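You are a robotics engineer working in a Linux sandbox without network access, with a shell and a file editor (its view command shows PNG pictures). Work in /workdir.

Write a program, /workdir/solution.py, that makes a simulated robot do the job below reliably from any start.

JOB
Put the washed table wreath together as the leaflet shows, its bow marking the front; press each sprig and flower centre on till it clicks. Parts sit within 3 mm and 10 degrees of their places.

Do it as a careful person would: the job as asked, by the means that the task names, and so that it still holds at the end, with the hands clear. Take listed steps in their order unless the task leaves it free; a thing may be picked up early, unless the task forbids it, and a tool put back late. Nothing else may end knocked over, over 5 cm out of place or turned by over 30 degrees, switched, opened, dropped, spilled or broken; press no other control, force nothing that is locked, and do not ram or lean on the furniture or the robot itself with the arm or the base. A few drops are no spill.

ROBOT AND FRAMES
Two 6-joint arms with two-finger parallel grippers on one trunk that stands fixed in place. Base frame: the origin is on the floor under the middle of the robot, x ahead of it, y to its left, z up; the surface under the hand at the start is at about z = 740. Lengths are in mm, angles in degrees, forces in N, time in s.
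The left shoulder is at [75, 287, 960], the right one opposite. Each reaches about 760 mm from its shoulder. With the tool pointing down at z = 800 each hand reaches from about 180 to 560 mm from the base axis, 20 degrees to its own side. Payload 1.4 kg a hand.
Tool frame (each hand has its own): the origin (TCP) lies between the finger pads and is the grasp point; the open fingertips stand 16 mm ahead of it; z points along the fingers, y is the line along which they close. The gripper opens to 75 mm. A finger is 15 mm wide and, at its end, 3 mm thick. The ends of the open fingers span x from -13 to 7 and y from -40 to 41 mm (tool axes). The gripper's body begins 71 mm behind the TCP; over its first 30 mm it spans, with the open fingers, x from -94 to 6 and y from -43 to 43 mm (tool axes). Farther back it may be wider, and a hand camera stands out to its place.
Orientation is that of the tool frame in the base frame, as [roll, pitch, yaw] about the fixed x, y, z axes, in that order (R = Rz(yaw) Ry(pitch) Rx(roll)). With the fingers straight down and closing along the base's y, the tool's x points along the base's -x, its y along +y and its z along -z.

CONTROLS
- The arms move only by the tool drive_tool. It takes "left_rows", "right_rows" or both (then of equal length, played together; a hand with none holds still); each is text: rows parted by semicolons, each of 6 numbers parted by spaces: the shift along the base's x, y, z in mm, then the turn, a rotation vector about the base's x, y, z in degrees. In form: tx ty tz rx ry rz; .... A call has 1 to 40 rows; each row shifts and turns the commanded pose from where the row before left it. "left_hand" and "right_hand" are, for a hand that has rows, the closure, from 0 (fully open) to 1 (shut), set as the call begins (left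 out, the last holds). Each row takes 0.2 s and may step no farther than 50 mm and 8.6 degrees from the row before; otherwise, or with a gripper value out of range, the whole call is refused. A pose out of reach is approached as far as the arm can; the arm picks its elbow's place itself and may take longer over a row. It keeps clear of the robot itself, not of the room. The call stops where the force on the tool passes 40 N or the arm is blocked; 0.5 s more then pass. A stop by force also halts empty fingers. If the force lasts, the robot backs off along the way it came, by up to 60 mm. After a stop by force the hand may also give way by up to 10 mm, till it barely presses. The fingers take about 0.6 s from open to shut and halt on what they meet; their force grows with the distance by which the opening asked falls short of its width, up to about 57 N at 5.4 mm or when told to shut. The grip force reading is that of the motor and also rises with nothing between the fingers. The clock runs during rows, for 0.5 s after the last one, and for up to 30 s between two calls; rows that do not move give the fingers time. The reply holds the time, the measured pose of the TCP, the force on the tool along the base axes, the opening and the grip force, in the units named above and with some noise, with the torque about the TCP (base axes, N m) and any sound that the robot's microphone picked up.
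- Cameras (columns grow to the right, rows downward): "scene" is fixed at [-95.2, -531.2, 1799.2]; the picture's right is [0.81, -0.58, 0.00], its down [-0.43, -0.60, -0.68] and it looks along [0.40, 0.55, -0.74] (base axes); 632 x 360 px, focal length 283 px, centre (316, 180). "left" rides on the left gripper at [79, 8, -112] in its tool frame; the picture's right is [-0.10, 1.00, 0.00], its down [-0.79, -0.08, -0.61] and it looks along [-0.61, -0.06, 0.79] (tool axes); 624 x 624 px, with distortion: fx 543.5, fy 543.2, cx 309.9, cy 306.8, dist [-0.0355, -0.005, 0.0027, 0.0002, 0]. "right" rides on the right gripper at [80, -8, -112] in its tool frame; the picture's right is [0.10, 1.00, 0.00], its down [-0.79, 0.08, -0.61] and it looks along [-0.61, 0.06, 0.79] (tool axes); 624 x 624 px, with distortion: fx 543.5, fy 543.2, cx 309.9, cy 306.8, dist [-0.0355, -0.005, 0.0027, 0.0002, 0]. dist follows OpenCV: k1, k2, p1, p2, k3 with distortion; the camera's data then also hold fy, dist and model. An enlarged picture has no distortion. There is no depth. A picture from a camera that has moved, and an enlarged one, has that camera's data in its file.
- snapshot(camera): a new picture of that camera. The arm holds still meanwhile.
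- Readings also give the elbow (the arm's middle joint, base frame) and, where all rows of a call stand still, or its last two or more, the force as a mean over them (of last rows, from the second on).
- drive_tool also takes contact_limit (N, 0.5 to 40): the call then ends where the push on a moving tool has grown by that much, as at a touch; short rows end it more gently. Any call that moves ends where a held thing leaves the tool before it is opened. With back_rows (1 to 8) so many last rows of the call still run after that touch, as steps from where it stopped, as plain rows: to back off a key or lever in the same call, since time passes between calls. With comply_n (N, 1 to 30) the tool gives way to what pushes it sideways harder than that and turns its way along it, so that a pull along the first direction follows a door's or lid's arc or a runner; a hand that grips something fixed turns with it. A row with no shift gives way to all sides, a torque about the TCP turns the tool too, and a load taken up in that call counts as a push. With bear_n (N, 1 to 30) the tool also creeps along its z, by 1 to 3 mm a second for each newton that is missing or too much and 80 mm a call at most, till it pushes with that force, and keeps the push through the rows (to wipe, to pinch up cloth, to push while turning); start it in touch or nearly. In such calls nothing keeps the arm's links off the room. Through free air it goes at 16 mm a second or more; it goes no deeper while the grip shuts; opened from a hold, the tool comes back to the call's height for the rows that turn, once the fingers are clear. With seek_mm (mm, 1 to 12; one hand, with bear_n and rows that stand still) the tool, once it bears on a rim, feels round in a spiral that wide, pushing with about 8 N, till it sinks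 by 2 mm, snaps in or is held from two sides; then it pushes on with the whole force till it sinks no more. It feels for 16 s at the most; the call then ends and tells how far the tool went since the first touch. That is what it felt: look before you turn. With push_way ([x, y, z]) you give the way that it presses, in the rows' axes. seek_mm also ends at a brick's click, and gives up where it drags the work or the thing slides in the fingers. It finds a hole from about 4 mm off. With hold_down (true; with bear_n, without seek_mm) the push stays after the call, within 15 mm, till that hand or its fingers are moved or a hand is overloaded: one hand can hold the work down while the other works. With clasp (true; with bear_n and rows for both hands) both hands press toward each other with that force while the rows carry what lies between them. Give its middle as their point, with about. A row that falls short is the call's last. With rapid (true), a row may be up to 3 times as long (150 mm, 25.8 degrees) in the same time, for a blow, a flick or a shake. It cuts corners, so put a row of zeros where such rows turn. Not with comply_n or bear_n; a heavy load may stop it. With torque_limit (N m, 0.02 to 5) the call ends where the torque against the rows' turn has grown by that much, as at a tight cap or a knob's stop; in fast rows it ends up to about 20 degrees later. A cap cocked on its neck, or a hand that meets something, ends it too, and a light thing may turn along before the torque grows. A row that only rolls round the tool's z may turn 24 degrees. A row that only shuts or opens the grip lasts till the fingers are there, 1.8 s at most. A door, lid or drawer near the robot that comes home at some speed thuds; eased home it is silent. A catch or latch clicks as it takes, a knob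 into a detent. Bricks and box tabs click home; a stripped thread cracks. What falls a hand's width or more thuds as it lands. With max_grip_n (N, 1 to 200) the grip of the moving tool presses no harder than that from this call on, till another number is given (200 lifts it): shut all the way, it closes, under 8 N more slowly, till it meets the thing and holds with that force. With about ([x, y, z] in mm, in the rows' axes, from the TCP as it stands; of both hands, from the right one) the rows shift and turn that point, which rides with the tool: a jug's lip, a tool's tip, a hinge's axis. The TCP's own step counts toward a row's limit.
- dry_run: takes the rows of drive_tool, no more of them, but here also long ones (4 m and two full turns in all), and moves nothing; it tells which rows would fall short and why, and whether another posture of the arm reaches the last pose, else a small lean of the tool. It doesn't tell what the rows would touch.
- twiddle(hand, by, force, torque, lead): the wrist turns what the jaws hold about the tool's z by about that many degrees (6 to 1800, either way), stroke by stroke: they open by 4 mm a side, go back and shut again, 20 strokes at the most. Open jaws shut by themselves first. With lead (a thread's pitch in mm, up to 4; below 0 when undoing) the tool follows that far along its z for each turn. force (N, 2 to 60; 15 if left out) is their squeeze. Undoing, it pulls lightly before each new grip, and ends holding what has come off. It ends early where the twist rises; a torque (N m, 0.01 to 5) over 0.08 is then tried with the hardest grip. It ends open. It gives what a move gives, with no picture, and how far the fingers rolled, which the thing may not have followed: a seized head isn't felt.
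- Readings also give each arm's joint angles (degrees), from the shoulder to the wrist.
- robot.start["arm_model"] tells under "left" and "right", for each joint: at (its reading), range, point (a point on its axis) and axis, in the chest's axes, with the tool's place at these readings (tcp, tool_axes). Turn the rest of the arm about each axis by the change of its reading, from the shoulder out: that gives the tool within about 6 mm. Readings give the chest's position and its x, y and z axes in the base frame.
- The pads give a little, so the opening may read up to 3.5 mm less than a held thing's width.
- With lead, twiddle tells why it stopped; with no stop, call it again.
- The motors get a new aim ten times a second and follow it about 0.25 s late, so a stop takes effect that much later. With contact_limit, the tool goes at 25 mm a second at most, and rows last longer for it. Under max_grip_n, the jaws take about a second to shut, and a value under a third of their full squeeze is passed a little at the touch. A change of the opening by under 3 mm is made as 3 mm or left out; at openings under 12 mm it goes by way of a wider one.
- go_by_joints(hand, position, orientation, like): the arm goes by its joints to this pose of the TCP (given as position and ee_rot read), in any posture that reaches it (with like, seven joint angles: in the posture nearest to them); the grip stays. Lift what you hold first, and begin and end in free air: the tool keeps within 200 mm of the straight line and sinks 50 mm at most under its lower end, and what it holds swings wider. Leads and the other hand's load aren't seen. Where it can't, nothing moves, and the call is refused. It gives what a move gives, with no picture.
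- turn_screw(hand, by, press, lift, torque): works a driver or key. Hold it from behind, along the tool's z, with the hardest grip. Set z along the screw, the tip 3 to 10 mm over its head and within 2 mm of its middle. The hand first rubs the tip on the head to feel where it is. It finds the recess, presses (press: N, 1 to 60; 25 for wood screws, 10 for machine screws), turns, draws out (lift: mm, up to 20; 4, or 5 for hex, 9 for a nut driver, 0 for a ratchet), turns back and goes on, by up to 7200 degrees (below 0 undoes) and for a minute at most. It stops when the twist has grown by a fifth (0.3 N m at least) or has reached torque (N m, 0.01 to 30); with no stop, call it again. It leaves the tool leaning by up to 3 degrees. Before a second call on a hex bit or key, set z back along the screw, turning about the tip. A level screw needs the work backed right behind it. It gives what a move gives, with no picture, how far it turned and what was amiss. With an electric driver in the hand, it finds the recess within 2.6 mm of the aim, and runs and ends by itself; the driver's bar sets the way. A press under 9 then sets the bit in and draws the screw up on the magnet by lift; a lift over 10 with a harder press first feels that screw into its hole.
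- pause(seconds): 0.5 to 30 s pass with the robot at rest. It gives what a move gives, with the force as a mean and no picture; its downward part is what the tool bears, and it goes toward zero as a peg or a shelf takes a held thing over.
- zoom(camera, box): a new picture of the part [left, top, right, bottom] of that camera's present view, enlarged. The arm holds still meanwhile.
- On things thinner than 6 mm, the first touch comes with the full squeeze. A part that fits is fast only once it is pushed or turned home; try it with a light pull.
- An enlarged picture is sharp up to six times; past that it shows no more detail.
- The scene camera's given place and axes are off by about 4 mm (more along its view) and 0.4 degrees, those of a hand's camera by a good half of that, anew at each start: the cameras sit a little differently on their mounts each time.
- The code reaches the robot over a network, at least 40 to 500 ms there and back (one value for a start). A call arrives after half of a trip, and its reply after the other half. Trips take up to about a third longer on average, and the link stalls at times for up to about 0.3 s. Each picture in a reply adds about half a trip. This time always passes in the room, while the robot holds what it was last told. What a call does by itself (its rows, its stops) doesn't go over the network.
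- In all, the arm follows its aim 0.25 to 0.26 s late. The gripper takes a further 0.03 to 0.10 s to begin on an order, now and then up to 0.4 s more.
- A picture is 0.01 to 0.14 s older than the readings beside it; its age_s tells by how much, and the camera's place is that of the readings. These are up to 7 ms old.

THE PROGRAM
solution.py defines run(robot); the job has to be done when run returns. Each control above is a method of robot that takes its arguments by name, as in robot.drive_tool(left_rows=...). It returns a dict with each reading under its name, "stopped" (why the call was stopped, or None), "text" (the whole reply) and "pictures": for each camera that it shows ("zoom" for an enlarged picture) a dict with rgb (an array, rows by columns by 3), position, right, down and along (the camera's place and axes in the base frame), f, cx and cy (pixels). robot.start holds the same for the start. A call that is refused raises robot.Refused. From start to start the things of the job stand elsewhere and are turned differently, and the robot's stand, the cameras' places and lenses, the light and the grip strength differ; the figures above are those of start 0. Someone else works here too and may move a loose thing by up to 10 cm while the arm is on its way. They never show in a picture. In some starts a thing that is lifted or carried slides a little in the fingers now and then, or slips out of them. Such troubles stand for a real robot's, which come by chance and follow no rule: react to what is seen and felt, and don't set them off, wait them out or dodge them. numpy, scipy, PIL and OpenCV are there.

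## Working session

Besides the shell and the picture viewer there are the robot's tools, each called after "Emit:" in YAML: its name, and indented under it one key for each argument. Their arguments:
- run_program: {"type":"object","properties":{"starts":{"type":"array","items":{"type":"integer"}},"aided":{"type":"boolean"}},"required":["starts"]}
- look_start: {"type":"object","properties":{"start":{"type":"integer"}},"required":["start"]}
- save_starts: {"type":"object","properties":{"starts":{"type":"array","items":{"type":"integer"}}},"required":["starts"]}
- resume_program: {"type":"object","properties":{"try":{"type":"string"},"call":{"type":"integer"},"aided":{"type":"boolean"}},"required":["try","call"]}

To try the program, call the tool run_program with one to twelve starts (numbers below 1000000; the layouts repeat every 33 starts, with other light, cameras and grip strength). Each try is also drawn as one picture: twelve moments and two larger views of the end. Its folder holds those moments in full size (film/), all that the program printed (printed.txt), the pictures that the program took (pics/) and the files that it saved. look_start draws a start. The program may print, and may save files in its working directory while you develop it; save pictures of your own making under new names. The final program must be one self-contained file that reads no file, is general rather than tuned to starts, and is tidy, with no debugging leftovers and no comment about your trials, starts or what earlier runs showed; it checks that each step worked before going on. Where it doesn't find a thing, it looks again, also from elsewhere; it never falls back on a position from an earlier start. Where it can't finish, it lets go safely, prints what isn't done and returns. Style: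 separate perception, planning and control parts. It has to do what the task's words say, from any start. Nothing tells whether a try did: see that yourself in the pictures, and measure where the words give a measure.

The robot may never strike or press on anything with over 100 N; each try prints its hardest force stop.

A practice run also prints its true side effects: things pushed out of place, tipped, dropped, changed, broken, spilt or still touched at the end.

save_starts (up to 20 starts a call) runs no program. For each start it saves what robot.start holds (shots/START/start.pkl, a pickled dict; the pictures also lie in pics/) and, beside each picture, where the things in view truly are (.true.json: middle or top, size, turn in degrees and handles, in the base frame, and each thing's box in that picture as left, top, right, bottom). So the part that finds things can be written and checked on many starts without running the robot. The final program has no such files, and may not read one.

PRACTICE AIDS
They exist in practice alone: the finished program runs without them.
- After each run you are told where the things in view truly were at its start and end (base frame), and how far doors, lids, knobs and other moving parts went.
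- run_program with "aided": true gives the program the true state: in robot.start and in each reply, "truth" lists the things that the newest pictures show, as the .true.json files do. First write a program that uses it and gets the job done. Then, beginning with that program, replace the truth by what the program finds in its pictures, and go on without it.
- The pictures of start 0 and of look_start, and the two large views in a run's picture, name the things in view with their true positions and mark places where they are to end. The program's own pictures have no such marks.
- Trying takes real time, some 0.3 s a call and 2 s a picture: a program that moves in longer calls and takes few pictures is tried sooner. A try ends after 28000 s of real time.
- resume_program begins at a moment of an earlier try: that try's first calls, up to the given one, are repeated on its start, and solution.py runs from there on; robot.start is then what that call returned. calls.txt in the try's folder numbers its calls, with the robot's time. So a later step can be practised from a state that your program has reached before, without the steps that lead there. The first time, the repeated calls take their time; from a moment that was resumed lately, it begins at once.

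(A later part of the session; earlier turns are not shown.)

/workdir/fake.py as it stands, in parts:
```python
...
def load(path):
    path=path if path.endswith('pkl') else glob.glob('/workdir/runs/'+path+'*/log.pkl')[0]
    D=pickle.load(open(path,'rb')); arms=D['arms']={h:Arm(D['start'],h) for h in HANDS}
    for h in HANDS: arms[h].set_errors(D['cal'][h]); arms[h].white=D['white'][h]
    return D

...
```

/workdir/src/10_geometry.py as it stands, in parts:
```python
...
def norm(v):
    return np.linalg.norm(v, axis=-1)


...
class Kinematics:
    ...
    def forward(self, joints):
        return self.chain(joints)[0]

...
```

View /tmp/m1.png

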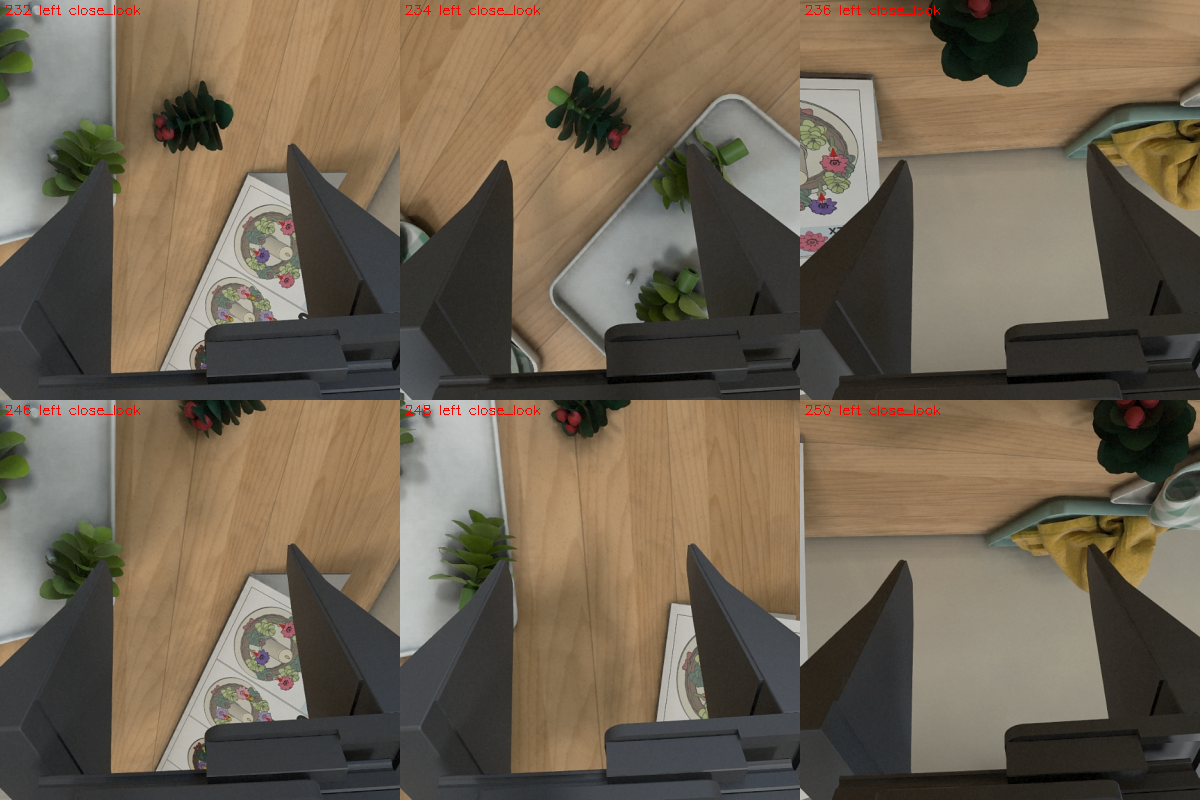

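```bash
cd /workdir && cat /tmp/errs.py; python3 /tmp/errs.py 020_start69 236 245; cat fake.py | head -60
```

```text
import pickle,sys,numpy as np
np.set_printoptions(precision=1,suppress=True,linewidth=200)
D=pickle.load(open(f'/workdir/runs/{sys.argv[1]}/log.pkl','rb'))
a,b=int(sys.argv[2]),int(sys.argv[3])
E={e[0]:e for e in D['errs']}
for n,name,r in D['calls']:
    if a<=n<=b:
        e=E.get(n); h=e[1] if e else None
        if h: print(n,name,h,'err',e[2],'J',np.array(r[h+'_joint angles']),'P',np.array(r[h+'_position']),'F',np.array(r[h+'_force']),r['stopped'] or '', [str(v)[:100] for k,v in r.items() if 'joints allow' in k])
        else: print(n,name)
236 snapshot
237 drive_tool left err [-0.1 -4.7  3.5 -2.7  0.   0.1] J [ -9.2  82.3   0.   22.7  38.3 100.8 -16.1] P [685.3 445.3 775.9] F [10.3  1.8 -2.8]  ['[100.0, -130.0]']
238 drive_tool left err [-0.2 -0.9  3.5 -0.9 -0.1  0.1] J [ -9.2  78.2   0.   23.4  36.1 101.  -16.1] P [702.1 448.2 821.4] F [10.9  2.3 -1.5]  ['[100.0, -130.0]']
239 drive_tool left err [-0.1  3.2 -4.   3.1 -0.2  0.1] J [ -9.2  74.5   0.   31.8  30.7 101.  -16.1] P [699.8 448.6 818.5] F [-6.2 -0.9  0.4]  ['[100.0, -130.0]']
240 drive_tool left err [-0.1  2.9 -4.5  2.1 -0.2  0. ] J [ -9.3  77.8   0.   36.7  24.3 101.  -16.1] P [693.  447.8 763.9] F [-4.1 -1.5  1.5]  ['[100.0, -130.0]']
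241 drive_tool left err [ 0.2  3.  -3.1  1.1  0.1 -0.4] J [ -9.6  78.6   0.   35.4  24.3 100.6 -15.7] P [695.4 450.5 763.5] F [-0.1 -0.3  0.8]  ['[100.0, -130.0]']
242 drive_tool
243 drive_tool left err [ 0.   1.   0.9 -0.5 -0.3 -0.6] J [ -9.4  76.5   0.   25.5  35.8 101.  -15.6] P [698.9 450.1 826.5] F [6.4 0.7 0.7]  ['[100.0, -130.0]']
244 drive_tool
245 drive_tool left err [ 0.6 -1.2  3.2 -2.7  1.2 -0.1] J [-15.7  64.9   0.   38.2  52.3  81.9 -94.8] P [648.3 486.6 854.1] F [ 1.3  1.  -2.8]  ['[20.0, -10.0]']
"""Offline helpers."""
import pickle,glob,time,sys
for f in sorted(glob.glob('/workdir/src/*.py')): exec(compile(open(f).read(),f,'exec'))
np.set_printoptions(precision=1,suppress=True,linewidth=200)
def load(path):
    path=path if path.endswith('pkl') else glob.glob('/workdir/runs/'+path+'*/log.pkl')[0]
    D=pickle.load(open(path,'rb')); arms=D['arms']={h:Arm(D['start'],h) for h in HANDS}
    for h in HANDS: arms[h].set_errors(D['cal'][h]); arms[h].white=D['white'][h]
    return D

def view_of(D,e):
    p=dict(e['pic']); p['rgb']=cv2.imdecode(p['rgb'],1); v=View(p); a=D['arms'][e['hand']]
    v.arm,v.joints=a,e['joints']; v.tool=a.tool_at(v.joints); v.pose=v.tool@a.mount; v.hidden=gripper_mask(v,v.tool,e['arms'][e['hand']]['width']); return v
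def tile(ims,cols,w=620,out='/tmp/m1.png'):
    ims=[cv2.resize(np.ascontiguousarray(i),(w,int(w*ims[0].shape[0]/ims[0].shape[1])),interpolation=cv2.INTER_AREA) for i in ims]
    while len(ims)%cols: ims.append(0*ims[0])
    cv2.imwrite(out,np.vstack([np.hstack(ims[i:i+cols]) for i in range(0,len(ims),cols)])[...,::-1])
PAL=np.array([(0,0,0),(70,70,90),(150,100,50),(200,200,200),(255,240,170),(255,160,0),(255,255,0),(255,120,180),(130,60,255),(255,0,0),(0,255,255),(120,220,0),(0,90,50)],np.uint8)
def mosaic(views,level,xr,yr):
    import warnings; warnings.simplefilter('ignore'); st=[]
    for v in views:
        cells,px,flat=top_down(v,level,xr,yr,1.0)
        ok=v.inside(px)&(sample(v.hidden,px)==0); f=flat/v.arm.white*200; f[~ok]=np.nan; st.append(f)
    return np.clip(np.nan_to_num(np.nanmedian(st,0)),0,255).astype(np.uint8)
def draw_part(im,proj,p,col=(255,0,255)):
    for pts in p.outline(): cv2.polylines(im,[np.round(cv2.convexHull(proj(pts).astype(np.float32))*16).astype(np.int32)],True,col,1,cv2.LINE_AA,4)
def world_of(s):
    w=pickle.load(open('/workdir/worlds.pkl','rb'))[s]; W=World(); W.ring=w['ring']; W.trays=w['trays']; W.tray_pegs=w['pegs']; W.bare=w['bare']; W.surveyed=True
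    W.middle=W.ring[:3,3]; W.room=[Solid(pose((a+b)/2),(b-a)/2) for a,b in w['room']]; W.loose=[Part(k,f) for k,f in w['loose']]
    arms=[Arm(w['start'],h) for h in HANDS]
    for a in arms: a.set_errors(w['cal'][a.hand]); a.joints=a.solve(HOME[a.hand])
    return W,arms
def state_of(D,e):
    """World and arms as they were at this view."""
    W=World(); W.ring=e['ring']; W.loose=[Part(k,f) for k,f in e['loose']]; W.surveyed=True
    for st,fl in zip(W.steps,e['filled']):
        for s,f in zip(st,fl): s.filled=f
    holder=None
    for h,a in D['arms'].items():
        r=e['arms'][h]; a.joints,a.width,a.held=r['joints'],r['width'],None
        if r['held']: a.held=Part(r['held'],None); a.hold=Hold(*r['hold']); a.place_in_hand(r['in_hand']); holder=a
    return W,holder
def groups(D,who):
    out=[]; last=None
    for e in D['views']:
        if e['who']==who:
            if last is None or last['who']!=who or e['n']-last['n']>4 or (who=='take_aim' and e['arms'][e['hand']]['held']): out.append([])
            out[-1].append(e)
        last=e
    return out
def true_of(D,es,p):
    T=[t for e in es for t in (e['truth'] or []) if 'size' in t]
    return min(T,key=lambda t:norm(t['centre']-p)) if T else None
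def crop(v,c,mm,size=400):
    """crop round a point; gives the image and a projector"""
    h=mm*v.scale(c)/2; m=v.project(c); k=size/(2*h)
    im=cv2.warpAffine(v.rgb,np.array([[k,0,-k*(m[0]-h)],[0,k,-k*(m[1]-h)]]),(size,size),flags=cv2.INTER_CUBIC)
    return np.clip(255*(im/255.)**0.7,0,255).astype(np.uint8),lambda p:(v.project(p)-m+h)*k
def dots(im,px,col,r=1):
    for p in px: cv2.circle(im,tuple(np.round(p*8).astype(int).tolist()),r*8,col,-1,cv2.LINE_AA,3)
```

```bash
cd /workdir && python3 /tmp/errs.py 020_start69 231 237; python3 - <<'E'
import sys;sys.path.insert(0,'/workdir')
from fake import *
D=load('020_start69')
for e in D['views']:
    if e['n']<330 and e['truth']:
        T=[t for t in e['truth'] if 'berry' in t['name'] and t['centre'][0]>660]
        if T: print(e['n'],e['who'],T[0]['centre'],{k:v for k,v in T[0].items() if k in('turn','tilt','yaw')})
print([r['time_s'] for n,_,r in D['calls'] if 234<n<252 and 'time_s' in r])
E
grep -n "^23[4-9]\|^24[0-4]" runs/020_start69/calls.txt | cut -c1-420
```

```text
231 drive_tool left err [ 0.   1.9 -2.9  1.8 -0.3 -0.2] J [-15.2  59.2   0.   49.3  45.3  83.5 -94.6] P [641.3 483.  856.6] F [ 3.5 -0.4  1.1]  ['[20.0, -30.0]']
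232 snapshot
233 drive_tool left err [ 0.   1.4 -4.3  2.7 -0.2 -0.3] J [-23.   70.2   0.   32.9  56.4  68.5 108.4] P [658.7 446.3 856.9] F [-1.2 -1.5 -0.2]  ['[10.0, 0.0]']
234 snapshot
235 drive_tool left err [ 0.1  1.   0.5 -0.6  0.4  0.1] J [-13.8  66.8   0.   46.9  21.8  85.5  -9.4] P [691.4 449.4 819.1] F [1.  1.5 1. ]  ['[110.0, -130.0]']
236 snapshot
237 drive_tool left err [-0.1 -4.7  3.5 -2.7  0.   0.1] J [ -9.2  82.3   0.   22.7  38.3 100.8 -16.1] P [685.3 445.3 775.9] F [10.3  1.8 -2.8]  ['[100.0, -130.0]']
4 find_ring [705.0, 455.0, 756.0] {'yaw': -172.0, 'tilt': 90}
7 sight_ring [705.0, 455.0, 756.0] {'yaw': -172.0, 'tilt': 90}
9 sight_ring [705.0, 455.0, 756.0] {'yaw': -172.0, 'tilt': 90}
11 sight_ring [705.0, 455.0, 756.0] {'yaw': -172.0, 'tilt': 90}
13 sight_ring [705.0, 455.0, 756.0] {'yaw': -172.0, 'tilt': 90}
15 sight_ring [705.0, 455.0, 756.0] {'yaw': -172.0, 'tilt': 90}
17 sight_ring [705.0, 455.0, 756.0] {'yaw': -172.0, 'tilt': 90}
19 sight_ring [705.0, 455.0, 756.0] {'yaw': -172.0, 'tilt': 90}
22 sight_ring [705.0, 455.0, 756.0] {'yaw': -172.0, 'tilt': 90}
24 sight_ring [705.0, 455.0, 756.0] {'yaw': -172.0, 'tilt': 90}
26 sight_ring [705.0, 455.0, 756.0] {'yaw': -172.0, 'tilt': 90}
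28 sight_ring [705.0, 455.0, 756.0] {'yaw': -172.0, 'tilt': 90}
30 sight_ring [705.0, 455.0, 756.0] {'yaw': -172.0, 'tilt': 90}
32 sight_ring [705.0, 455.0, 756.0] {'yaw': -172.0, 'tilt': 90}
34 sight_ring [705.0, 455.0, 756.0] {'yaw': -172.0, 'tilt': 90}
37 survey [705.0, 455.0, 756.0] {'yaw': -172.0, 'tilt': 90}
39 survey [705.0, 455.0, 756.0] {'yaw': -172.0, 'tilt': 90}
41 survey [705.0, 455.0, 756.0] {'yaw': -172.0, 'tilt': 90}
43 survey [705.0, 455.0, 756.0] {'yaw': -172.0, 'tilt': 90}
45 survey [705.0, 455.0, 756.0] {'yaw': -172.0, 'tilt': 90}
48 survey [705.0, 455.0, 756.0] {'yaw': -172.0, 'tilt': 90}
50 survey [705.0, 455.0, 756.0] {'yaw': -172.0, 'tilt': 90}
52 survey [705.0, 455.0, 756.0] {'yaw': -172.0, 'tilt': 90}
55 survey [705.0, 455.0, 756.0] {'yaw': -172.0, 'tilt': 90}
57 survey [705.0, 455.0, 756.0] {'yaw': -172.0, 'tilt': 90}
59 survey [705.0, 455.0, 756.0] {'yaw': -172.0, 'tilt': 90}
61 survey [705.0, 455.0, 756.0] {'yaw': -172.0, 'tilt': 90}
63 survey [705.0, 455.0, 756.0] {'yaw': -172.0, 'tilt': 90}
65 survey [705.0, 455.0, 756.0] {'yaw': -172.0, 'tilt': 90}
67 survey [705.0, 455.0, 756.0] {'yaw': -172.0, 'tilt': 90}
69 survey [705.0, 455.0, 756.0] {'yaw': -172.0, 'tilt': 90}
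71 close_look [705.0, 455.0, 756.0] {'yaw': -172.0, 'tilt': 90}
74 close_look [705.0, 455.0, 756.0] {'yaw': -172.0, 'tilt': 90}
81 take_aim [705.0, 455.0, 756.0] {'yaw': -172.0, 'tilt': 90}
83 take_aim [705.0, 455.0, 756.0] {'yaw': -172.0, 'tilt': 90}
85 take_aim [705.0, 455.0, 756.0] {'yaw': -172.0, 'tilt': 90}
95 confirm [705.0, 455.0, 756.0] {'yaw': -172.0, 'tilt': 90}
97 close_look [705.0, 455.0, 756.0] {'yaw': -172.0, 'tilt': 90}
99 close_look [705.0, 455.0, 756.0] {'yaw': -172.0, 'tilt': 90}
101 close_look [705.0, 455.0, 756.0] {'yaw': -172.0, 'tilt': 90}
109 take_aim [705.0, 455.0, 756.0] {'yaw': -172.0, 'tilt': 90}
111 take_aim [705.0, 455.0, 756.0] {'yaw': -172.0, 'tilt': 90}
113 take_aim [705.0, 455.0, 756.0] {'yaw': -172.0, 'tilt': 90}
123 confirm [705.0, 455.0, 756.0] {'yaw': -172.0, 'tilt': 90}
126 confirm [705.0, 455.0, 756.0] {'yaw': -172.0, 'tilt': 90}
136 close_look [705.0, 455.0, 756.0] {'yaw': -172.0, 'tilt': 90}
138 close_look [705.0, 455.0, 756.0] {'yaw': -172.0, 'tilt': 90}
140 close_look [705.0, 455.0, 756.0] {'yaw': -172.0, 'tilt': 90}
147 take_aim [705.0, 455.0, 756.0] {'yaw': -172.0, 'tilt': 90}
149 take_aim [705.0, 455.0, 756.0] {'yaw': -172.0, 'tilt': 90}
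157 confirm [705.0, 455.0, 756.0] {'yaw': -172.0, 'tilt': 90}
160 confirm [705.0, 455.0, 756.0] {'yaw': -172.0, 'tilt': 90}
170 close_look [705.0, 455.0, 756.0] {'yaw': -172.0, 'tilt': 90}
172 close_look [705.0, 455.0, 756.0] {'yaw': -172.0, 'tilt': 90}
174 close_look [705.0, 455.0, 756.0] {'yaw': -172.0, 'tilt': 90}
182 take_aim [705.0, 455.0, 756.0] {'yaw': -172.0, 'tilt': 90}
192 confirm [705.0, 455.0, 756.0] {'yaw': -172.0, 'tilt': 90}
195 confirm [705.0, 455.0, 756.0] {'yaw': -172.0, 'tilt': 90}
210 confirm [705.0, 455.0, 756.0] {'yaw': -172.0, 'tilt': 90}
222 confirm [705.0, 455.0, 756.0] {'yaw': -172.0, 'tilt': 90}
232 close_look [705.0, 455.0, 756.0] {'yaw': -172.0, 'tilt': 90}
234 close_look [705.0, 455.0, 756.0] {'yaw': -172.0, 'tilt': 90}
236 close_look [705.0, 455.0, 756.0] {'yaw': -172.0, 'tilt': 90}
246 close_look [712.0, 547.0, 755.0] {'yaw': -42.0, 'tilt': 90}
248 close_look [712.0, 547.0, 755.0] {'yaw': -42.0, 'tilt': 90}
250 close_look [712.0, 547.0, 755.0] {'yaw': -42.0, 'tilt': 90}
253 survey [712.0, 547.0, 755.0] {'yaw': -42.0, 'tilt': 90}
255 survey [712.0, 547.0, 755.0] {'yaw': -42.0, 'tilt': 90}
257 survey [712.0, 547.0, 755.0] {'yaw': -42.0, 'tilt': 90}
259 survey [712.0, 547.0, 755.0] {'yaw': -42.0, 'tilt': 90}
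261 survey [712.0, 547.0, 755.0] {'yaw': -42.0, 'tilt': 90}
263 survey [712.0, 547.0, 755.0] {'yaw': -42.0, 'tilt': 90}
265 survey [712.0, 547.0, 755.0] {'yaw': -42.0, 'tilt': 90}
267 survey [712.0, 547.0, 755.0] {'yaw': -42.0, 'tilt': 90}
270 survey [712.0, 547.0, 755.0] {'yaw': -42.0, 'tilt': 90}
272 survey [712.0, 547.0, 755.0] {'yaw': -42.0, 'tilt': 90}
274 survey [712.0, 547.0, 755.0] {'yaw': -42.0, 'tilt': 90}
276 survey [712.0, 547.0, 755.0] {'yaw': -42.0, 'tilt': 90}
278 survey [712.0, 547.0, 755.0] {'yaw': -42.0, 'tilt': 90}
280 survey [712.0, 547.0, 755.0] {'yaw': -42.0, 'tilt': 90}
282 survey [712.0, 547.0, 755.0] {'yaw': -42.0, 'tilt': 90}
284 survey [712.0, 547.0, 755.0] {'yaw': -42.0, 'tilt': 90}
286 close_look [712.0, 547.0, 755.0] {'yaw': -42.0, 'tilt': 90}
288 close_look [712.0, 547.0, 755.0] {'yaw': -42.0, 'tilt': 90}
290 close_look [712.0, 547.0, 755.0] {'yaw': -42.0, 'tilt': 90}
302 close_look [712.0, 547.0, 755.0] {'yaw': -42.0, 'tilt': 90}
304 close_look [712.0, 547.0, 755.0] {'yaw': -42.0, 'tilt': 90}
306 close_look [712.0, 547.0, 755.0] {'yaw': -42.0, 'tilt': 90}
[509.0, 511.7, 513.1, 514.1, 516.6, 518.8, 519.6, 521.9, 522.9, 529.4, 532.2, 537.6, 539.7]
234:234 503.1 s snapshot
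235:235 509.0 s drive_tool
236:236 509.1 s snapshot
237:237 511.7 s drive_tool
238:238 513.1 s drive_tool
239:239 514.1 s drive_tool
240:240 516.6 s drive_tool
241:241 518.8 s drive_tool
242:242 519.6 s drive_tool
243:243 521.9 s drive_tool
244:244 522.9 s drive_tool
```

```bash
cd /workdir && cat > /tmp/big.py <<'E'
import sys;sys.path.insert(0,'/workdir')
from fake import *
rows=[]
for f in sorted(glob.glob('/workdir/runs/'+sys.argv[1]+'*/log.pkl')):
    D=load(f); C={n:r for n,_,r in D['calls']}
    for n,h,e in D['errs']:
        r=C[n]; J=np.array(r[h+'_joint angles'])[[0,1,3,4,5,6]]; k=D['arms'][h].kinematics
        d=k.forward(J)[:3,3]-k.forward(J+e)[:3,3]
        rows.append((f.split('/')[-2][-2:],n,h[0],J+e,e,d,r['stopped'],np.array(r[h+'_force'])))
el=np.array([r[3][2] for r in rows]); dd=np.array([norm(r[5]) for r in rows]); fz=np.array([norm(r[7]) for r in rows])
for a,b in((0,28),(28,32),(32,36),(36,42),(42,50),(50,70),(70,180)):
    m=(el>=a)&(el<b); 
    if m.any(): print(a,b,m.sum(),np.percentile(dd[m],[50,90,99,100]))
for r in rows:
    if norm(r[5])>22 and norm(r[7])<14 and not r[6]: print(*r[:6],r[7])
E
python3 /tmp/big.py 020 | head -60
```

```text
0 28 5 [16.7 28.3 35.1 35.9]
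28 32 8 [ 3.6  9.2 12.  12.3]
32 36 23 [ 3.   7.7 13.8 15.3]
36 42 78 [ 2.7  7.  29.2 74.1]
42 50 224 [ 2.5  8.5 92.9 99.3]
50 70 1389 [  2.    5.4  92.4 124.3]
70 180 3828 [  1.7   3.9  59.2 100.3]
66 285 r [30.9 59.8 59.1 56.2 90.2  8. ] [0.1 5.3 3.1 2.2 0.5 0.1] [33.  20.3 57. ] [ 1.2 -0.5 13.9]
68 720 r [39.6 52.3 51.9 64.2 89.4  0.2] [-0.1 -2.3 -2.1  0.  -0.1 -0.1] [-10.6  -7.5 -27.3] [-7.8 -6.7 -1.5]
68 723 r [39.5 41.8 71.  47.7 89.   0.3] [ 0.1 -2.6 -1.8 -0.4  0.1 -0.1] [-11.8  -9.7 -29.3] [4.  3.5 0. ]
69 237 l [ -9.3  77.6  26.2  35.6 100.8 -16. ] [-0.1 -4.7  3.5 -2.7  0.   0.1] [ -9.9  -3.3 -34.3] [10.3  1.8 -2.8]
74 357 l [20.  56.4 43.6 66.8 88.9  1.6] [ 0.2 -0.9 -5.1  1.9 -0.5  0.1] [-12.6   8.3 -29.9] [ 3.5 -1.1  1.4]
74 360 l [20.  44.4 65.9 48.5 88.9  1.6] [ 0.1 -3.3 -3.7  0.2 -1.1  0.6] [-20.7  12.1 -45.5] [ 5.  -1.1 -1.4]
```

```bash
cd /workdir && cat /tmp/sumr.py; for s in 40 66 67 68 70 71 72 74 75 76 77; do echo == $s; grep -h "XX\|REFIND\|! call\|False\|search\|STAGE" runs/020_start$s/notes.txt | grep -v "aim.*True\|inhand.*True" | cut -c1-170; done | head -150
```

```text
import sys,re,glob
for run in sys.argv[1:]:
  for f in sorted(glob.glob('/workdir/runs/'+run+'*/notes.txt')):
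    L=open(f).read().split('\n'); print('==',f.split('/')[3]); err=None
    for l in L:
        l=re.sub(r' +',' ',l.replace('est-true','').replace('np.float64','')).replace('[ ','[').replace(' ]',']'); show=False
        if l.startswith('ERRAND'): err=l; show=False
        elif l.startswith(' inhand'):
            v=re.findall(r'\[([^\]]*)\]',l); w=float(l.split()[2])
            show=w<0.35 or 'False' in l or (len(v)>2 and 6<max(abs(float(x)) for x in v[0].split()+v[1].split())<40)
        elif l.startswith(' aim'): show='False' in l or float(re.search(r'\(\d, ([\d.]+)\) d',l).group(1))<0.45 or '(1, 0.' in l
        elif l.startswith(' engage'):
            show='False' in l or l.count('[')>8; l=l[:18]+f' n{l.count("[")} '+l[-60:]
        elif l.startswith(' press'):
            show='False' in l or l.count('[')>5; l=re.sub(r'\[[-\d.]+ [-\d.]+ ','[',l)
        elif l.startswith((' look',' pick')): show='False' in l
        elif l.startswith((' !',' XX','search','REFIND',' set_down','FINAL')): show=True
        elif l.startswith('survey'): show=int(l.split()[1])>90 or l.count(': 4')!=3 or l.count(': 2')!=2
        if show:
            if err: print(err[7:120]); err=None
            print('  ',l[:170])
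== 40
   inhand 196 0.66 False est-true [ 0.5 -4.4  1.9] tilt 36 -> est-true [-2.  -7.2 11.3] tilt 36 [-13.4  -1.2  22.1] 46.4
   XX 202 hand_over NoWay a part couldn't be passed to the other hand
   XX 244 press_home NoWay the right arm didn't get where it was sent
   look False [-16.4  -0.9  -1.2] est-true [18.5 -1.6 -0.7] tilt 90
   look False [-15.6   0.5   0.6] est-true [ 2.9 -1.1 -0.1] tilt 90
   inhand 469 0.67 False est-true [2.1 6.7 3.9] tilt 59 -> est-true [-4.1 -8.5 -3.4] tilt 59 [14.6  4.9 10.8] 13.6
   inhand 481 0.6 False est-true [-4.2 -8.4  6.6] tilt 14 -> est-true [ 0.   0.5 -0.5] tilt 14 [-9.8 -5.7 13.2] 12.1
   aim 481 False (2, 3) (3, 0.77) dseat [-0.   0.4]
== 66
   XX 128 press_home NoWay the right arm didn't get where it was sent
   XX 571 close_look Moved a centre part is no longer where it was seen
== 67
   look False [ 15.5  -3.9 -11.4] est-true [4.4 0.  2. ] tilt 90
== 68
      ! call 331 ['press_home', 'bear_down'] {'heard': 'snap', 'stopped in row 7 (right hand)': 'the arm was blocked (hand on something outside); the commanded pose is no
   XX 495 close_look Moved a pink part is no longer where it was seen
ERRAND 599 t1481 pink [ 605.  -309.1  758.1] up r h3p20a16 c3 o63 [] r c4 STAGE
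   pick 625 False w 74.8 False
   XX 629 close_look Moved a pink part is no longer where it was seen
      ! call 718 ['press_home', 'bear_down'] {'right hand out of reach, approached as far as the arm can': 'row 2 (row 2: the arm would meet the other arm; short by 5.0 m
   press 721 False True r p10 c12 [-0.0 -1.0 15.0]f2 [-1.0 -0.7 4.8]f-1 [-0.6 0.8 2.6]f1 [-1.0 0.3 0.5]f3 [-1.5 0.5 0.0]f7! [-0.3 -0.6 -0.4]f8
== 70
   XX 122 press_home NoWay the left arm didn't get where it was sent
   XX 621 press_home NoWay the right arm didn't get where it was sent
== 71
   engage 174 False [-0.0 -0.1 14.9]f1 [0.9 0.0 9.9]f2 [1.6 0.9 14.3]f-1 [-0.0 0.8 13.6]f0 [1.4 1.3 10.4]f2 [1.0 -1.3 13.8]f1 [1.6 -0.0 10.9]f1 [-1.2 -1.2 14.0]f1 [-2.3 -
   XX 175 take_aim NoWay the right arm didn't get where it was sent
ERRAND 447 t1078 leaf [663.6 354.7 755.9] ly l h30p0a9L-90 c4 o75.0 [] l c5 STAGE
ERRAND 586 t1427 purple [ 595.2 -205.9  757.2] up r h3p20a16 c3 o63 [] r c4 STAGE
      ! call 689 ['press_home', 'bear_down'] {'heard': 'snap', 'stopped in row 6 (right hand)': 'the arm was blocked (hand on something outside); the commanded pose is no
ERRAND 733 t1756 centre [ 408.5 -366.3  746.5] up r h4p10a16 c1 o33 [] r c1 STAGE
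== 72
   inhand 152 0.48 False est-true [ 8.3 -7.6 -2.6] tilt 99 -> est-true [13.9 -4.3  3.1] tilt 99 [ -4.    2.8 -11.6] 8.0
   inhand 163 0.63 False est-true [-9.9  8.4  2.5] tilt 90 -> est-true [3.1 3.3 0.1] tilt 90 [-14.   -1.9   1.5] 4.1
   inhand 175 0.59 False est-true [-2.9 -3.2  3.8] tilt 15 -> est-true [-0.1  0.5  0.7] tilt 15 [ 0.2 12.   2.2] 14.0
   aim 175 False (1, 3) (3, 0.75) dseat [0.  1.7]
   pick 264 False w 75.0 False
ERRAND 264 t598 berry [261.2 475.1 758.8] ly l h36p-90a13 c5 o47 [] l c5 STAGE
ERRAND 570 t1252 pink [ 472.6 -291.8  757.9] up r h2p0a16 c2 o63 [] r c3 STAGE
   engage 648 False [1.1 -0.7 10.9]f-2 [-0.6 -0.5 11.9]f-1 [0.1 0.8 3.7]f1 [-0.0 0.9 3.4]f3 [0.2 0.7 9.2]f-3 [1.0 -0.3 10.9]f0 [0.6 1.1 4.4]f0 [0.2 1.4 3.3]f4 [0.4 1.0 8.
   XX 649 run_errand NoWay the centre part can't be fitted as it is held
   XX 679 press_home NoWay the right arm didn't get where it was sent
== 74
   press 245 False True l p18 c14 [0.0 0.3 1.1]f4 [-5.0 4.5 -2.8]f18 [-5.7 6.0 -4.3]f20 [-8.4 6.6 -6.1]f26 [-9.4 8.5 -10.4]f26 [0.3 -0.6 1.8]f-1
ERRAND 256 t580 berry [643.1 450.4 759.9] ly l h36p-50a8L30 c3 o62 [] l c4 STAGE
      ! call 355 ['press_home', 'bear_down'] {'left hand out of reach, approached as far as the arm can': 'row 4 (row 4: the arm would meet the other arm; short by 10.0 m
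      ! call 356 ['press_home', 'bear_down'] {'left hand out of reach, approached as far as the arm can': 'row 1 (row 1: the arm would meet the other arm; short by 4.0 mm
   press 358 False True l p10 c12 [-0.7 0.4 16.1]f1 [0.4 -0.1 6.6]f-1 [0.5 0.2 2.2]f0 [0.7 0.5 1.0]f6 [-1.5 2.3 -1.8]f10! [-2.0 2.8 -1.6]f12!
ERRAND 581 t1255 pink [ 644.1 -309.2  757.7] up r h3p30a16 c3 o63 [] r c4 STAGE
   XX 645 press_home NoWay the right arm didn't get where it was sent
== 75
   pick 186 False w 74.9 False
ERRAND 236 t562 berry [427.4 343.4 759.6] ly l h36p120a8L-15 c3 o53 [] l c3 STAGE
   look False [-5.9  7.5 -0. ] est-true [-0.2 -1.6  0.5] tilt 90
== 76
   engage 135 False [-0.2 0.2 15.7]f2 [0.3 1.0 9.7]f1 [0.9 0.5 15.3]f-0 [0.2 -1.0 14.0]f1 [0.6 0.1 10.0]f1 [1.5 1.5 14.8]f1 [1.0 1.5 10.4]f2 [-1.5 -0.1 11.4]f0 [-0.7 0.7 
   XX 136 take_aim NoWay the right arm didn't get where it was sent
   pick 290 False w 75.0 False
ERRAND 290 t679 berry [705.2 431.5 757. ] ly l h36p-37a8 c8 o41 [] l c2 STAGE
   pick 296 False w 75.0 False
ERRAND 296 t698 berry [703.8 431.  757.2] ly l h36p-43a8L-30 c5 o62 [] l c5 STAGE
   look False [-6.7  8.1  0.4] est-true [-0.3  1.6  0.9] tilt 90
ERRAND 635 t1441 purple [ 535.9 -233.9  757.7] up r h2p10a16 c2 o63 [] r c3 STAGE
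ERRAND 787 t1754 centre [ 469.9 -407.3  747.2] up r h5p-12a16 c1 o33 [] r c1 STAGE
== 77
   look False [ 8.   2.6 -2.4] est-true [11.5  2.9 -1.9] tilt 90
   look False [-10.3  -4.6   1.8] est-true [ 1.1 -1.6 -0.1] tilt 90
ERRAND 449 t1175 leaf [270.  399.8 759.8] ly l h22p90a8 c6 o47 [] l c1 STAGE
ERRAND 587 t1561 pink [ 524.4 -241.2  758.4] up r h2p10a16 c2 o63 [] r c3 STAGE
   XX 590 close_look NoWay the right arm didn't get where it was sent
ERRAND 590 t1576 pink [ 524.4 -241.2  758.4] up r h2p0a16 c3 o63 [] r c3 STAGE
   XX 654 press_home NoWay the right arm didn't get where it was sent
   XX 697 press_home NoWay the right arm didn't get where it was sent
      ! call 780 ['press_home', 'bear_down'] {'heard': 'snap', 'stopped in row 7 (right hand)': 'the arm was blocked (hand on something outside); the commanded pose is no
```

```bash
cd /workdir && python3 /tmp/errs.py 020_start66 124 131 | cut -c1-170; python3 /tmp/errs.py 020_start77 650 657| cut -c1-170; grep -n "" runs/020_start66/notes.txt | sed -n 12,22p | cut -c1-200;  python3 /tmp/errs.py 020_start71 172 178| cut -c1-170
```

```text
124 drive_tool
125 drive_tool right err [ 0.   0.2 -0.2  0.3 -0.2  0.4] J [37.4 25.   0.  95.2 44.9 87.6 -1.6] P [369.1 -56.9 884.7] F [ 0.3 -1.6 -1.6]  ['[120.0, -120.0]']
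126 drive_tool
127 snapshot
128 drive_tool
129 drive_tool
130 drive_tool
131 drive_tool left err [ 0.5 -0.1  0.6 -0.3  0.4  0.6] J [  1.1  -5.    0.  107.9  75.9  89.8  -8.7] P [271.2 302.2 985.8] F [-0.1 -1.7 -1.5]  ['[110.0, -130.0]']
650 drive_tool
651 drive_tool right err [ 0.  -0.1 -0.6  0.3  0.3  0.2] J [47.2 48.6  0.  56.3 65.5 90.5  1.1] P [377.8  42.2 885.6] F [-0.9  0.7 -2.4]  ['[120.0, -80.0]']
652 drive_tool
653 snapshot
654 drive_tool
655 drive_tool
656 drive_tool
657 drive_tool left err [ 0.  -0.5  0.2 -0.1 -0.1 -0.3] J [  1.8  -2.1   0.  106.3  78.6  89.4 -10.6] P [267.6 299.6 983.9] F [-2.5 -1.1 -1.4]  ['[110.0, -140.0]']
12:   pick 105 True w 30.4 [0.1 0.  2.1]
13:   inhand 109 0.66 True est-true [ 0.  -2.2  2.1] tilt 76 -> est-true [ 0.  -2.2  2.1] tilt 76 [0. 0. 0.] 0.0
14:   handed 115 w 29.7 [ 1.8  0.  -2.8]
15:   inhand 119 0.52 True est-true [0.8 1.4 4.1] tilt 0 -> est-true [0.4 0.5 0.7] tilt 0 [ 2.4 -1.   2.8] 1.7
16:   aim 119 True (1, 1) (2, 0.78) dseat [0.6 0.5]
17:   engage 123 True [0.4 0.8 15.1]f0 [0.3 -1.1 7.9]f1 [0.4 -1.4 0.7]f2
18:   XX 128 press_home NoWay the right arm didn't get where it was sent
19:   press 141 True True r p10 c11 [0.4 0.2 17.2]f2 [-0.5 -0.7 6.7]f-2 [0.3 0.9 1.7]f-0 [0.1 0.9 1.4]f5 [1.4 0.4 -1.4]f18* [0.5 0.7 1.0]f-2
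20:ERRAND 141 t317 berry [422.6 311.1 760.1] ly l h22p-90a8 c2 o47 ['h49p30a8'] r c3 
21:   look True [-0.3 -1.   0. ] est-true [ 1.  -0.   1.1] tilt 90
22:   pick 152 True w 30.8 [-0.3  0.   0.5]
172 drive_tool right err [-0.   0.2  0.4 -0.1 -0.  -0.1] J [31.7 41.2  0.  93.5  1.4 88.9  1.8] P [521.7  -9.9 825.2] F [-3.9 -1.7  1. ]  ['[120.0, -120.0]']
173 drive_tool right err [-0.   0.1 -0.  -0.1  0.1 -0.1] J [32.9 39.6  0.  96.1 -0.1 90.9  0.5] P [513.7  -8.7 827.7] F [-8.1 -4.6  1.5]  ['[120.0, -70.0]']
174 drive_tool right err [ 0.   0.2  0.3 -0.3 -0.2  0.3] J [32.  40.8  0.  94.3  1.4 89.4  1.6] P [517.8 -10.7 824.1] F [-4.6 -3.1  1.5]  ['[110.0, -120.0]']
175 drive_tool right err [ 0.1 -0.1 -0.   0.3 -0.   0. ] J [31.9 36.   0.  90.4 10.2 89.2  2. ] P [517.6 -10.7 872.2] F [-0.7  0.6 -2.3]  ['[110.0, -120.0]']
176 drive_tool right err [-0.2  0.4  0.1 -0.5 -0.8 -0.2] J [ 17.8   4.8   0.  139.4  -7.2  90.9   3. ] P [ 408.7 -188.1  854.1] F [ 2.8  1.7 -0.1]  ['[120.0, -120.0]']
177 drive_tool right err [-0.   0.1  0.2 -0.8 -0.4 -0.1] J [ 17.7  18.2   0.  144.1 -25.1  90.6   3. ] P [ 407.6 -188.2  789.4] F [-0.3  0.1  6.1]  ['[120.0, -120.0]']
178 drive_tool
```

```bash
cd /workdir && grep -B7 -A12 "engage 174" runs/020_start71/notes.txt | cut -c1-420; grep -B7 -A12 "engage 135" runs/020_start76/notes.txt | cut -c1-420
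```

```text
ERRAND 131 t343 berry [561.3 327.1 759.7] ly l h22p-75a8 c0 o47 ['h49p45a8'] r c3 
   look True [ 1.8 -1.3  0.4] est-true [ 0.9 -0.6  1.1] tilt 90
   pick 142 True w 29.8 [1.3 0.  1. ]
   inhand 147 0.54 True est-true [-0.3 -0.6  2. ] tilt 77 -> est-true [-0.3 -0.6  2. ] tilt 77 [0. 0. 0.] 0.0
   handed 153 w 29.8 [-0.8  0.  -1.7]
   inhand 159 0.5 True est-true [-1.  -1.6  2.1] tilt 2 -> est-true [ 0.1 -0.9 -0.5] tilt 2 [ 1.1 -0.3  2.5] 0.9
   aim 159 True (1, 3) (3, 0.95) dseat [ 0.4 -0.8]
   engage 174 False [-0.0 -0.1 14.9]f1 [0.9 0.0 9.9]f2 [1.6 0.9 14.3]f-1 [-0.0 0.8 13.6]f0 [1.4 1.3 10.4]f2 [1.0 -1.3 13.8]f1 [1.6 -0.0 10.9]f1 [-1.2 -1.2 14.0]f1 [-2.3 -0.5 13.1]f1 [-0.9 0.3 9.5]f0 [1.5 1.1 13.9]f1 [4.4 2.6 11.2]f1 [-2.2 2.4 14.1]f2 [0.5 1.4 10.1]f2
   XX 175 take_aim NoWay the right arm didn't get where it was sent
   set_down 180 [ 415.  -182.4  744. ] [0. 0. 1.]
ERRAND 180 t471 berry [ 415.  -182.4  774.5] up r h49p45a8 c0 o47 [] r c3 
   look True [-0.1 -0.7  2.4] est-true [0.7 0.6 2.9] tilt 0
   pick 192 True w 29.8 [ 0.4  0.  -0.8]
   inhand 198 0.52 True est-true [ 1.3 -0.3  4.1] tilt 2 -> est-true [ 2.3 -0.3 -0.5] tilt 2 [ 3.  -1.9  3.5] 2.7
   aim 198 True (1, 3) (3, 0.96) dseat [-0.2  0.5]
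   engage 202 True [0.3 -0.4 14.6]f1 [0.7 -0.4 7.4]f1 [0.5 -0.6 0.3]f2
   press 217 True True r p26 c15 [-0.7 0.1 16.1]f2 [-0.5 -0.2 6.1]f1 [1.5 0.6 2.3]f-0 [1.2 -0.1 1.6]f4 [1.7 -2.2 -2.4]f18* [2.8 1.3 3.2]f0
ERRAND 217 t553 berry [389.3 446.9 759.7] ly l h22p-60a8 c0 o47 ['h49p30a8'] r c3 
   look True [0.2 0.5 1. ] est-true [-1.7  0.   0.6] tilt 90
   pick 228 True w 30.7 [-3.7  0.  -1.1]
ERRAND 93 t238 berry [449.8 367.1 761.4] ly l h22p-105a8 c2 o47 ['h49p45a8'] r c3 
   look True [ 1.6 -3.5 -2.4] est-true [ 0.  -0.6 -0. ] tilt 90
   pick 104 True w 29.7 [0.3 0.  2.3]
   inhand 109 0.52 True est-true [ 0.  -0.7  0.3] tilt 91 -> est-true [ 0.  -0.7  0.3] tilt 91 [0. 0. 0.] 0.0
   handed 115 w 30.6 [-0.3  0.  -0.1]
   inhand 121 0.53 True est-true [-1.  -1.   1.5] tilt 2 -> est-true [ 0.6  0.2 -0.1] tilt 2 [-0.8  0.3  3. ] 1.4
   aim 121 True (1, 1) (3, 0.9) dseat [-0.3 -0.7]
   engage 135 False [-0.2 0.2 15.7]f2 [0.3 1.0 9.7]f1 [0.9 0.5 15.3]f-0 [0.2 -1.0 14.0]f1 [0.6 0.1 10.0]f1 [1.5 1.5 14.8]f1 [1.0 1.5 10.4]f2 [-1.5 -0.1 11.4]f0 [-0.7 0.7 9.6]f1 [-1.0 1.3 14.8]f0 [-0.3 1.9 10.6]f1 [1.8 -0.7 14.2]f1 [1.1 0.3 10.7]f2
   XX 136 take_aim NoWay the right arm didn't get where it was sent
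   set_down 141 [ 481.6 -205.   744. ] [0. 0. 1.]
ERRAND 141 t351 berry [ 481.6 -205.   774.5] up r h49p45a8 c0 o47 [] r c3 
   look True [-2.   2.   2.3] est-true [0.1 1.7 2.8] tilt 0
   pick 152 True w 30.6 [ 2.7  0.  -0.6]
   inhand 159 0.54 True est-true [-0.3  0.2  2.9] tilt 2 -> est-true [ 0.2 -1.1 -0.5] tilt 2 [ 2.  -2.7  2.7] 2.9
   aim 159 True (1, 1) (3, 0.91) dseat [-0.2 -0.3]
   engage 163 True [-0.1 0.3 14.7]f0 [0.6 0.5 8.5]f1 [0.8 -0.2 0.1]f3
   press 179 True True l p26 c16 [-1.0 1.1 16.4]f-1 [0.2 -0.4 8.1]f-0 [2.0 0.3 1.8]f-1 [2.0 0.3 1.3]f5 [1.7 2.3 -3.9]f16* [2.2 0.9 1.7]f-2
ERRAND 179 t437 berry [517.7 357.9 760.9] ly l h22p120a8 c3 o47 ['h49p45a8'] r c3 
   look True [ 1.8  0.9 -1. ] est-true [0.1 3.5 0.9] tilt 90
   pick 190 True w 30.6 [0.2 0.  0.1]
```

```bash
cd /workdir && cat aimtest.py
```

```text
exec(open('/workdir/fake.py').read())
D=load(sys.argv[1]); who=sys.argv[2]; ims=[]; sel=[int(x) for x in sys.argv[3:]]
for es in groups(D,who):
    if sel and not any(e['n'] in sel for e in es): continue
    W,a=state_of(D,es[-1]); vs=[view_of(D,e) for e in es]; t=time.time(); old=a.held.frame; m0=a.held.middle; ring,share=W.ring,0
    if who=='take_aim':
        seat=W.steps[es[0]['seat'][0]][es[0]['seat'][1]]; ring,share=locate_ring(vs,W,a)
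    ih,worth=locate_held(vs,a,W); d=ih[:3,3]-a.in_hand[:3,3]; ang=angle_between(ih[:3,2],a.in_hand[:3,2]); a.place_in_hand(ih); T=true_of(D,es,m0)
    print(es[-1]['n'],a.held.kind,len(vs),f'{time.time()-t:.1f}s share {share:.2f} worth {worth:.2f} dhand',d,f'{ang:.1f}deg',*(('err',m0-T['centre']-D['off'],'->',a.held.middle-T['centre']-D['off'],'tilt',T['tilt'],round(angle_between(a.held.axis,Z),1)) if T else ()),*(('dseat',seat.frame(ring)[:3,3]-seat.frame(W.ring)[:3,3]) if who=='take_aim' else ()))
    for v in (vs+vs[-1:]*2)[:3 if who=='take_aim' else 2]:
        im,pr=crop(v,a.held.middle-(25 if who=='take_aim' else 0)*Z,140 if who=='take_aim' else 100,520); hs=HeldSight(v,a,W); ol=lambda f,sp: np.vstack([p[0].mean(0)[:p[0].shape[1]//3] for p in hs.probes(f,sp)])
        dots(im,pr(apply(old,ol(old,3))),(0,160,255)); dots(im,pr(apply(a.held.frame,ol(a.held.frame,1))),(255,0,255))
        if who=='take_aim': dots(im,pr(apply(ring,cylinder_outline(v,ring,W.bare_pegs())[0])),(255,255,0))
        cv2.putText(im,f"{es[-1]['n']}",(5,22),0,0.8,(255,255,0),2); ims.append(im)
tile(ims[:12],3 if len(ims)<=9 and who=='take_aim' else (6 if who=='take_aim' else 4),520 if len(ims)<=9 and who=='take_aim' else (300 if who=='take_aim' else 390))
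```

```bash
cd /workdir && sed -i "s/    return D$/    D.setdefault('off',0); return D/" fake.py && python3 aimtest.py 020_start71 take_aim 159 198 && cp /tmp/m1.png /tmp/m2.png && python3 aimtest.py 020_start76 take_aim 121 159
```

```text
159 berry 3 1.0s share 0.95 worth 0.50 dhand [ 1.1 -0.3  2.5] 0.9deg err [-1.  -1.6  2.1] -> [ 0.1 -0.9 -0.5] tilt 2 1.0 dseat [ 0.4 -0.8 -0.8]
198 berry 3 1.0s share 0.96 worth 0.52 dhand [ 3.  -1.9  3.5] 2.7deg err [ 1.3 -0.3  4.1] -> [ 2.3 -0.3 -0.5] tilt 2 2.9 dseat [-0.2  0.5 -0.8]
121 berry 3 1.0s share 0.90 worth 0.53 dhand [-0.8  0.3  3. ] 1.4deg err [-1.  -1.   1.5] -> [ 0.6  0.2 -0.1] tilt 2 1.2 dseat [-0.3 -0.7 -0.7]
159 berry 3 0.9s share 0.91 worth 0.54 dhand [ 2.  -2.7  2.7] 2.9deg err [-0.3  0.2  2.9] -> [ 0.2 -1.1 -0.5] tilt 2 2.9 dseat [-0.2 -0.3 -0.9]
```

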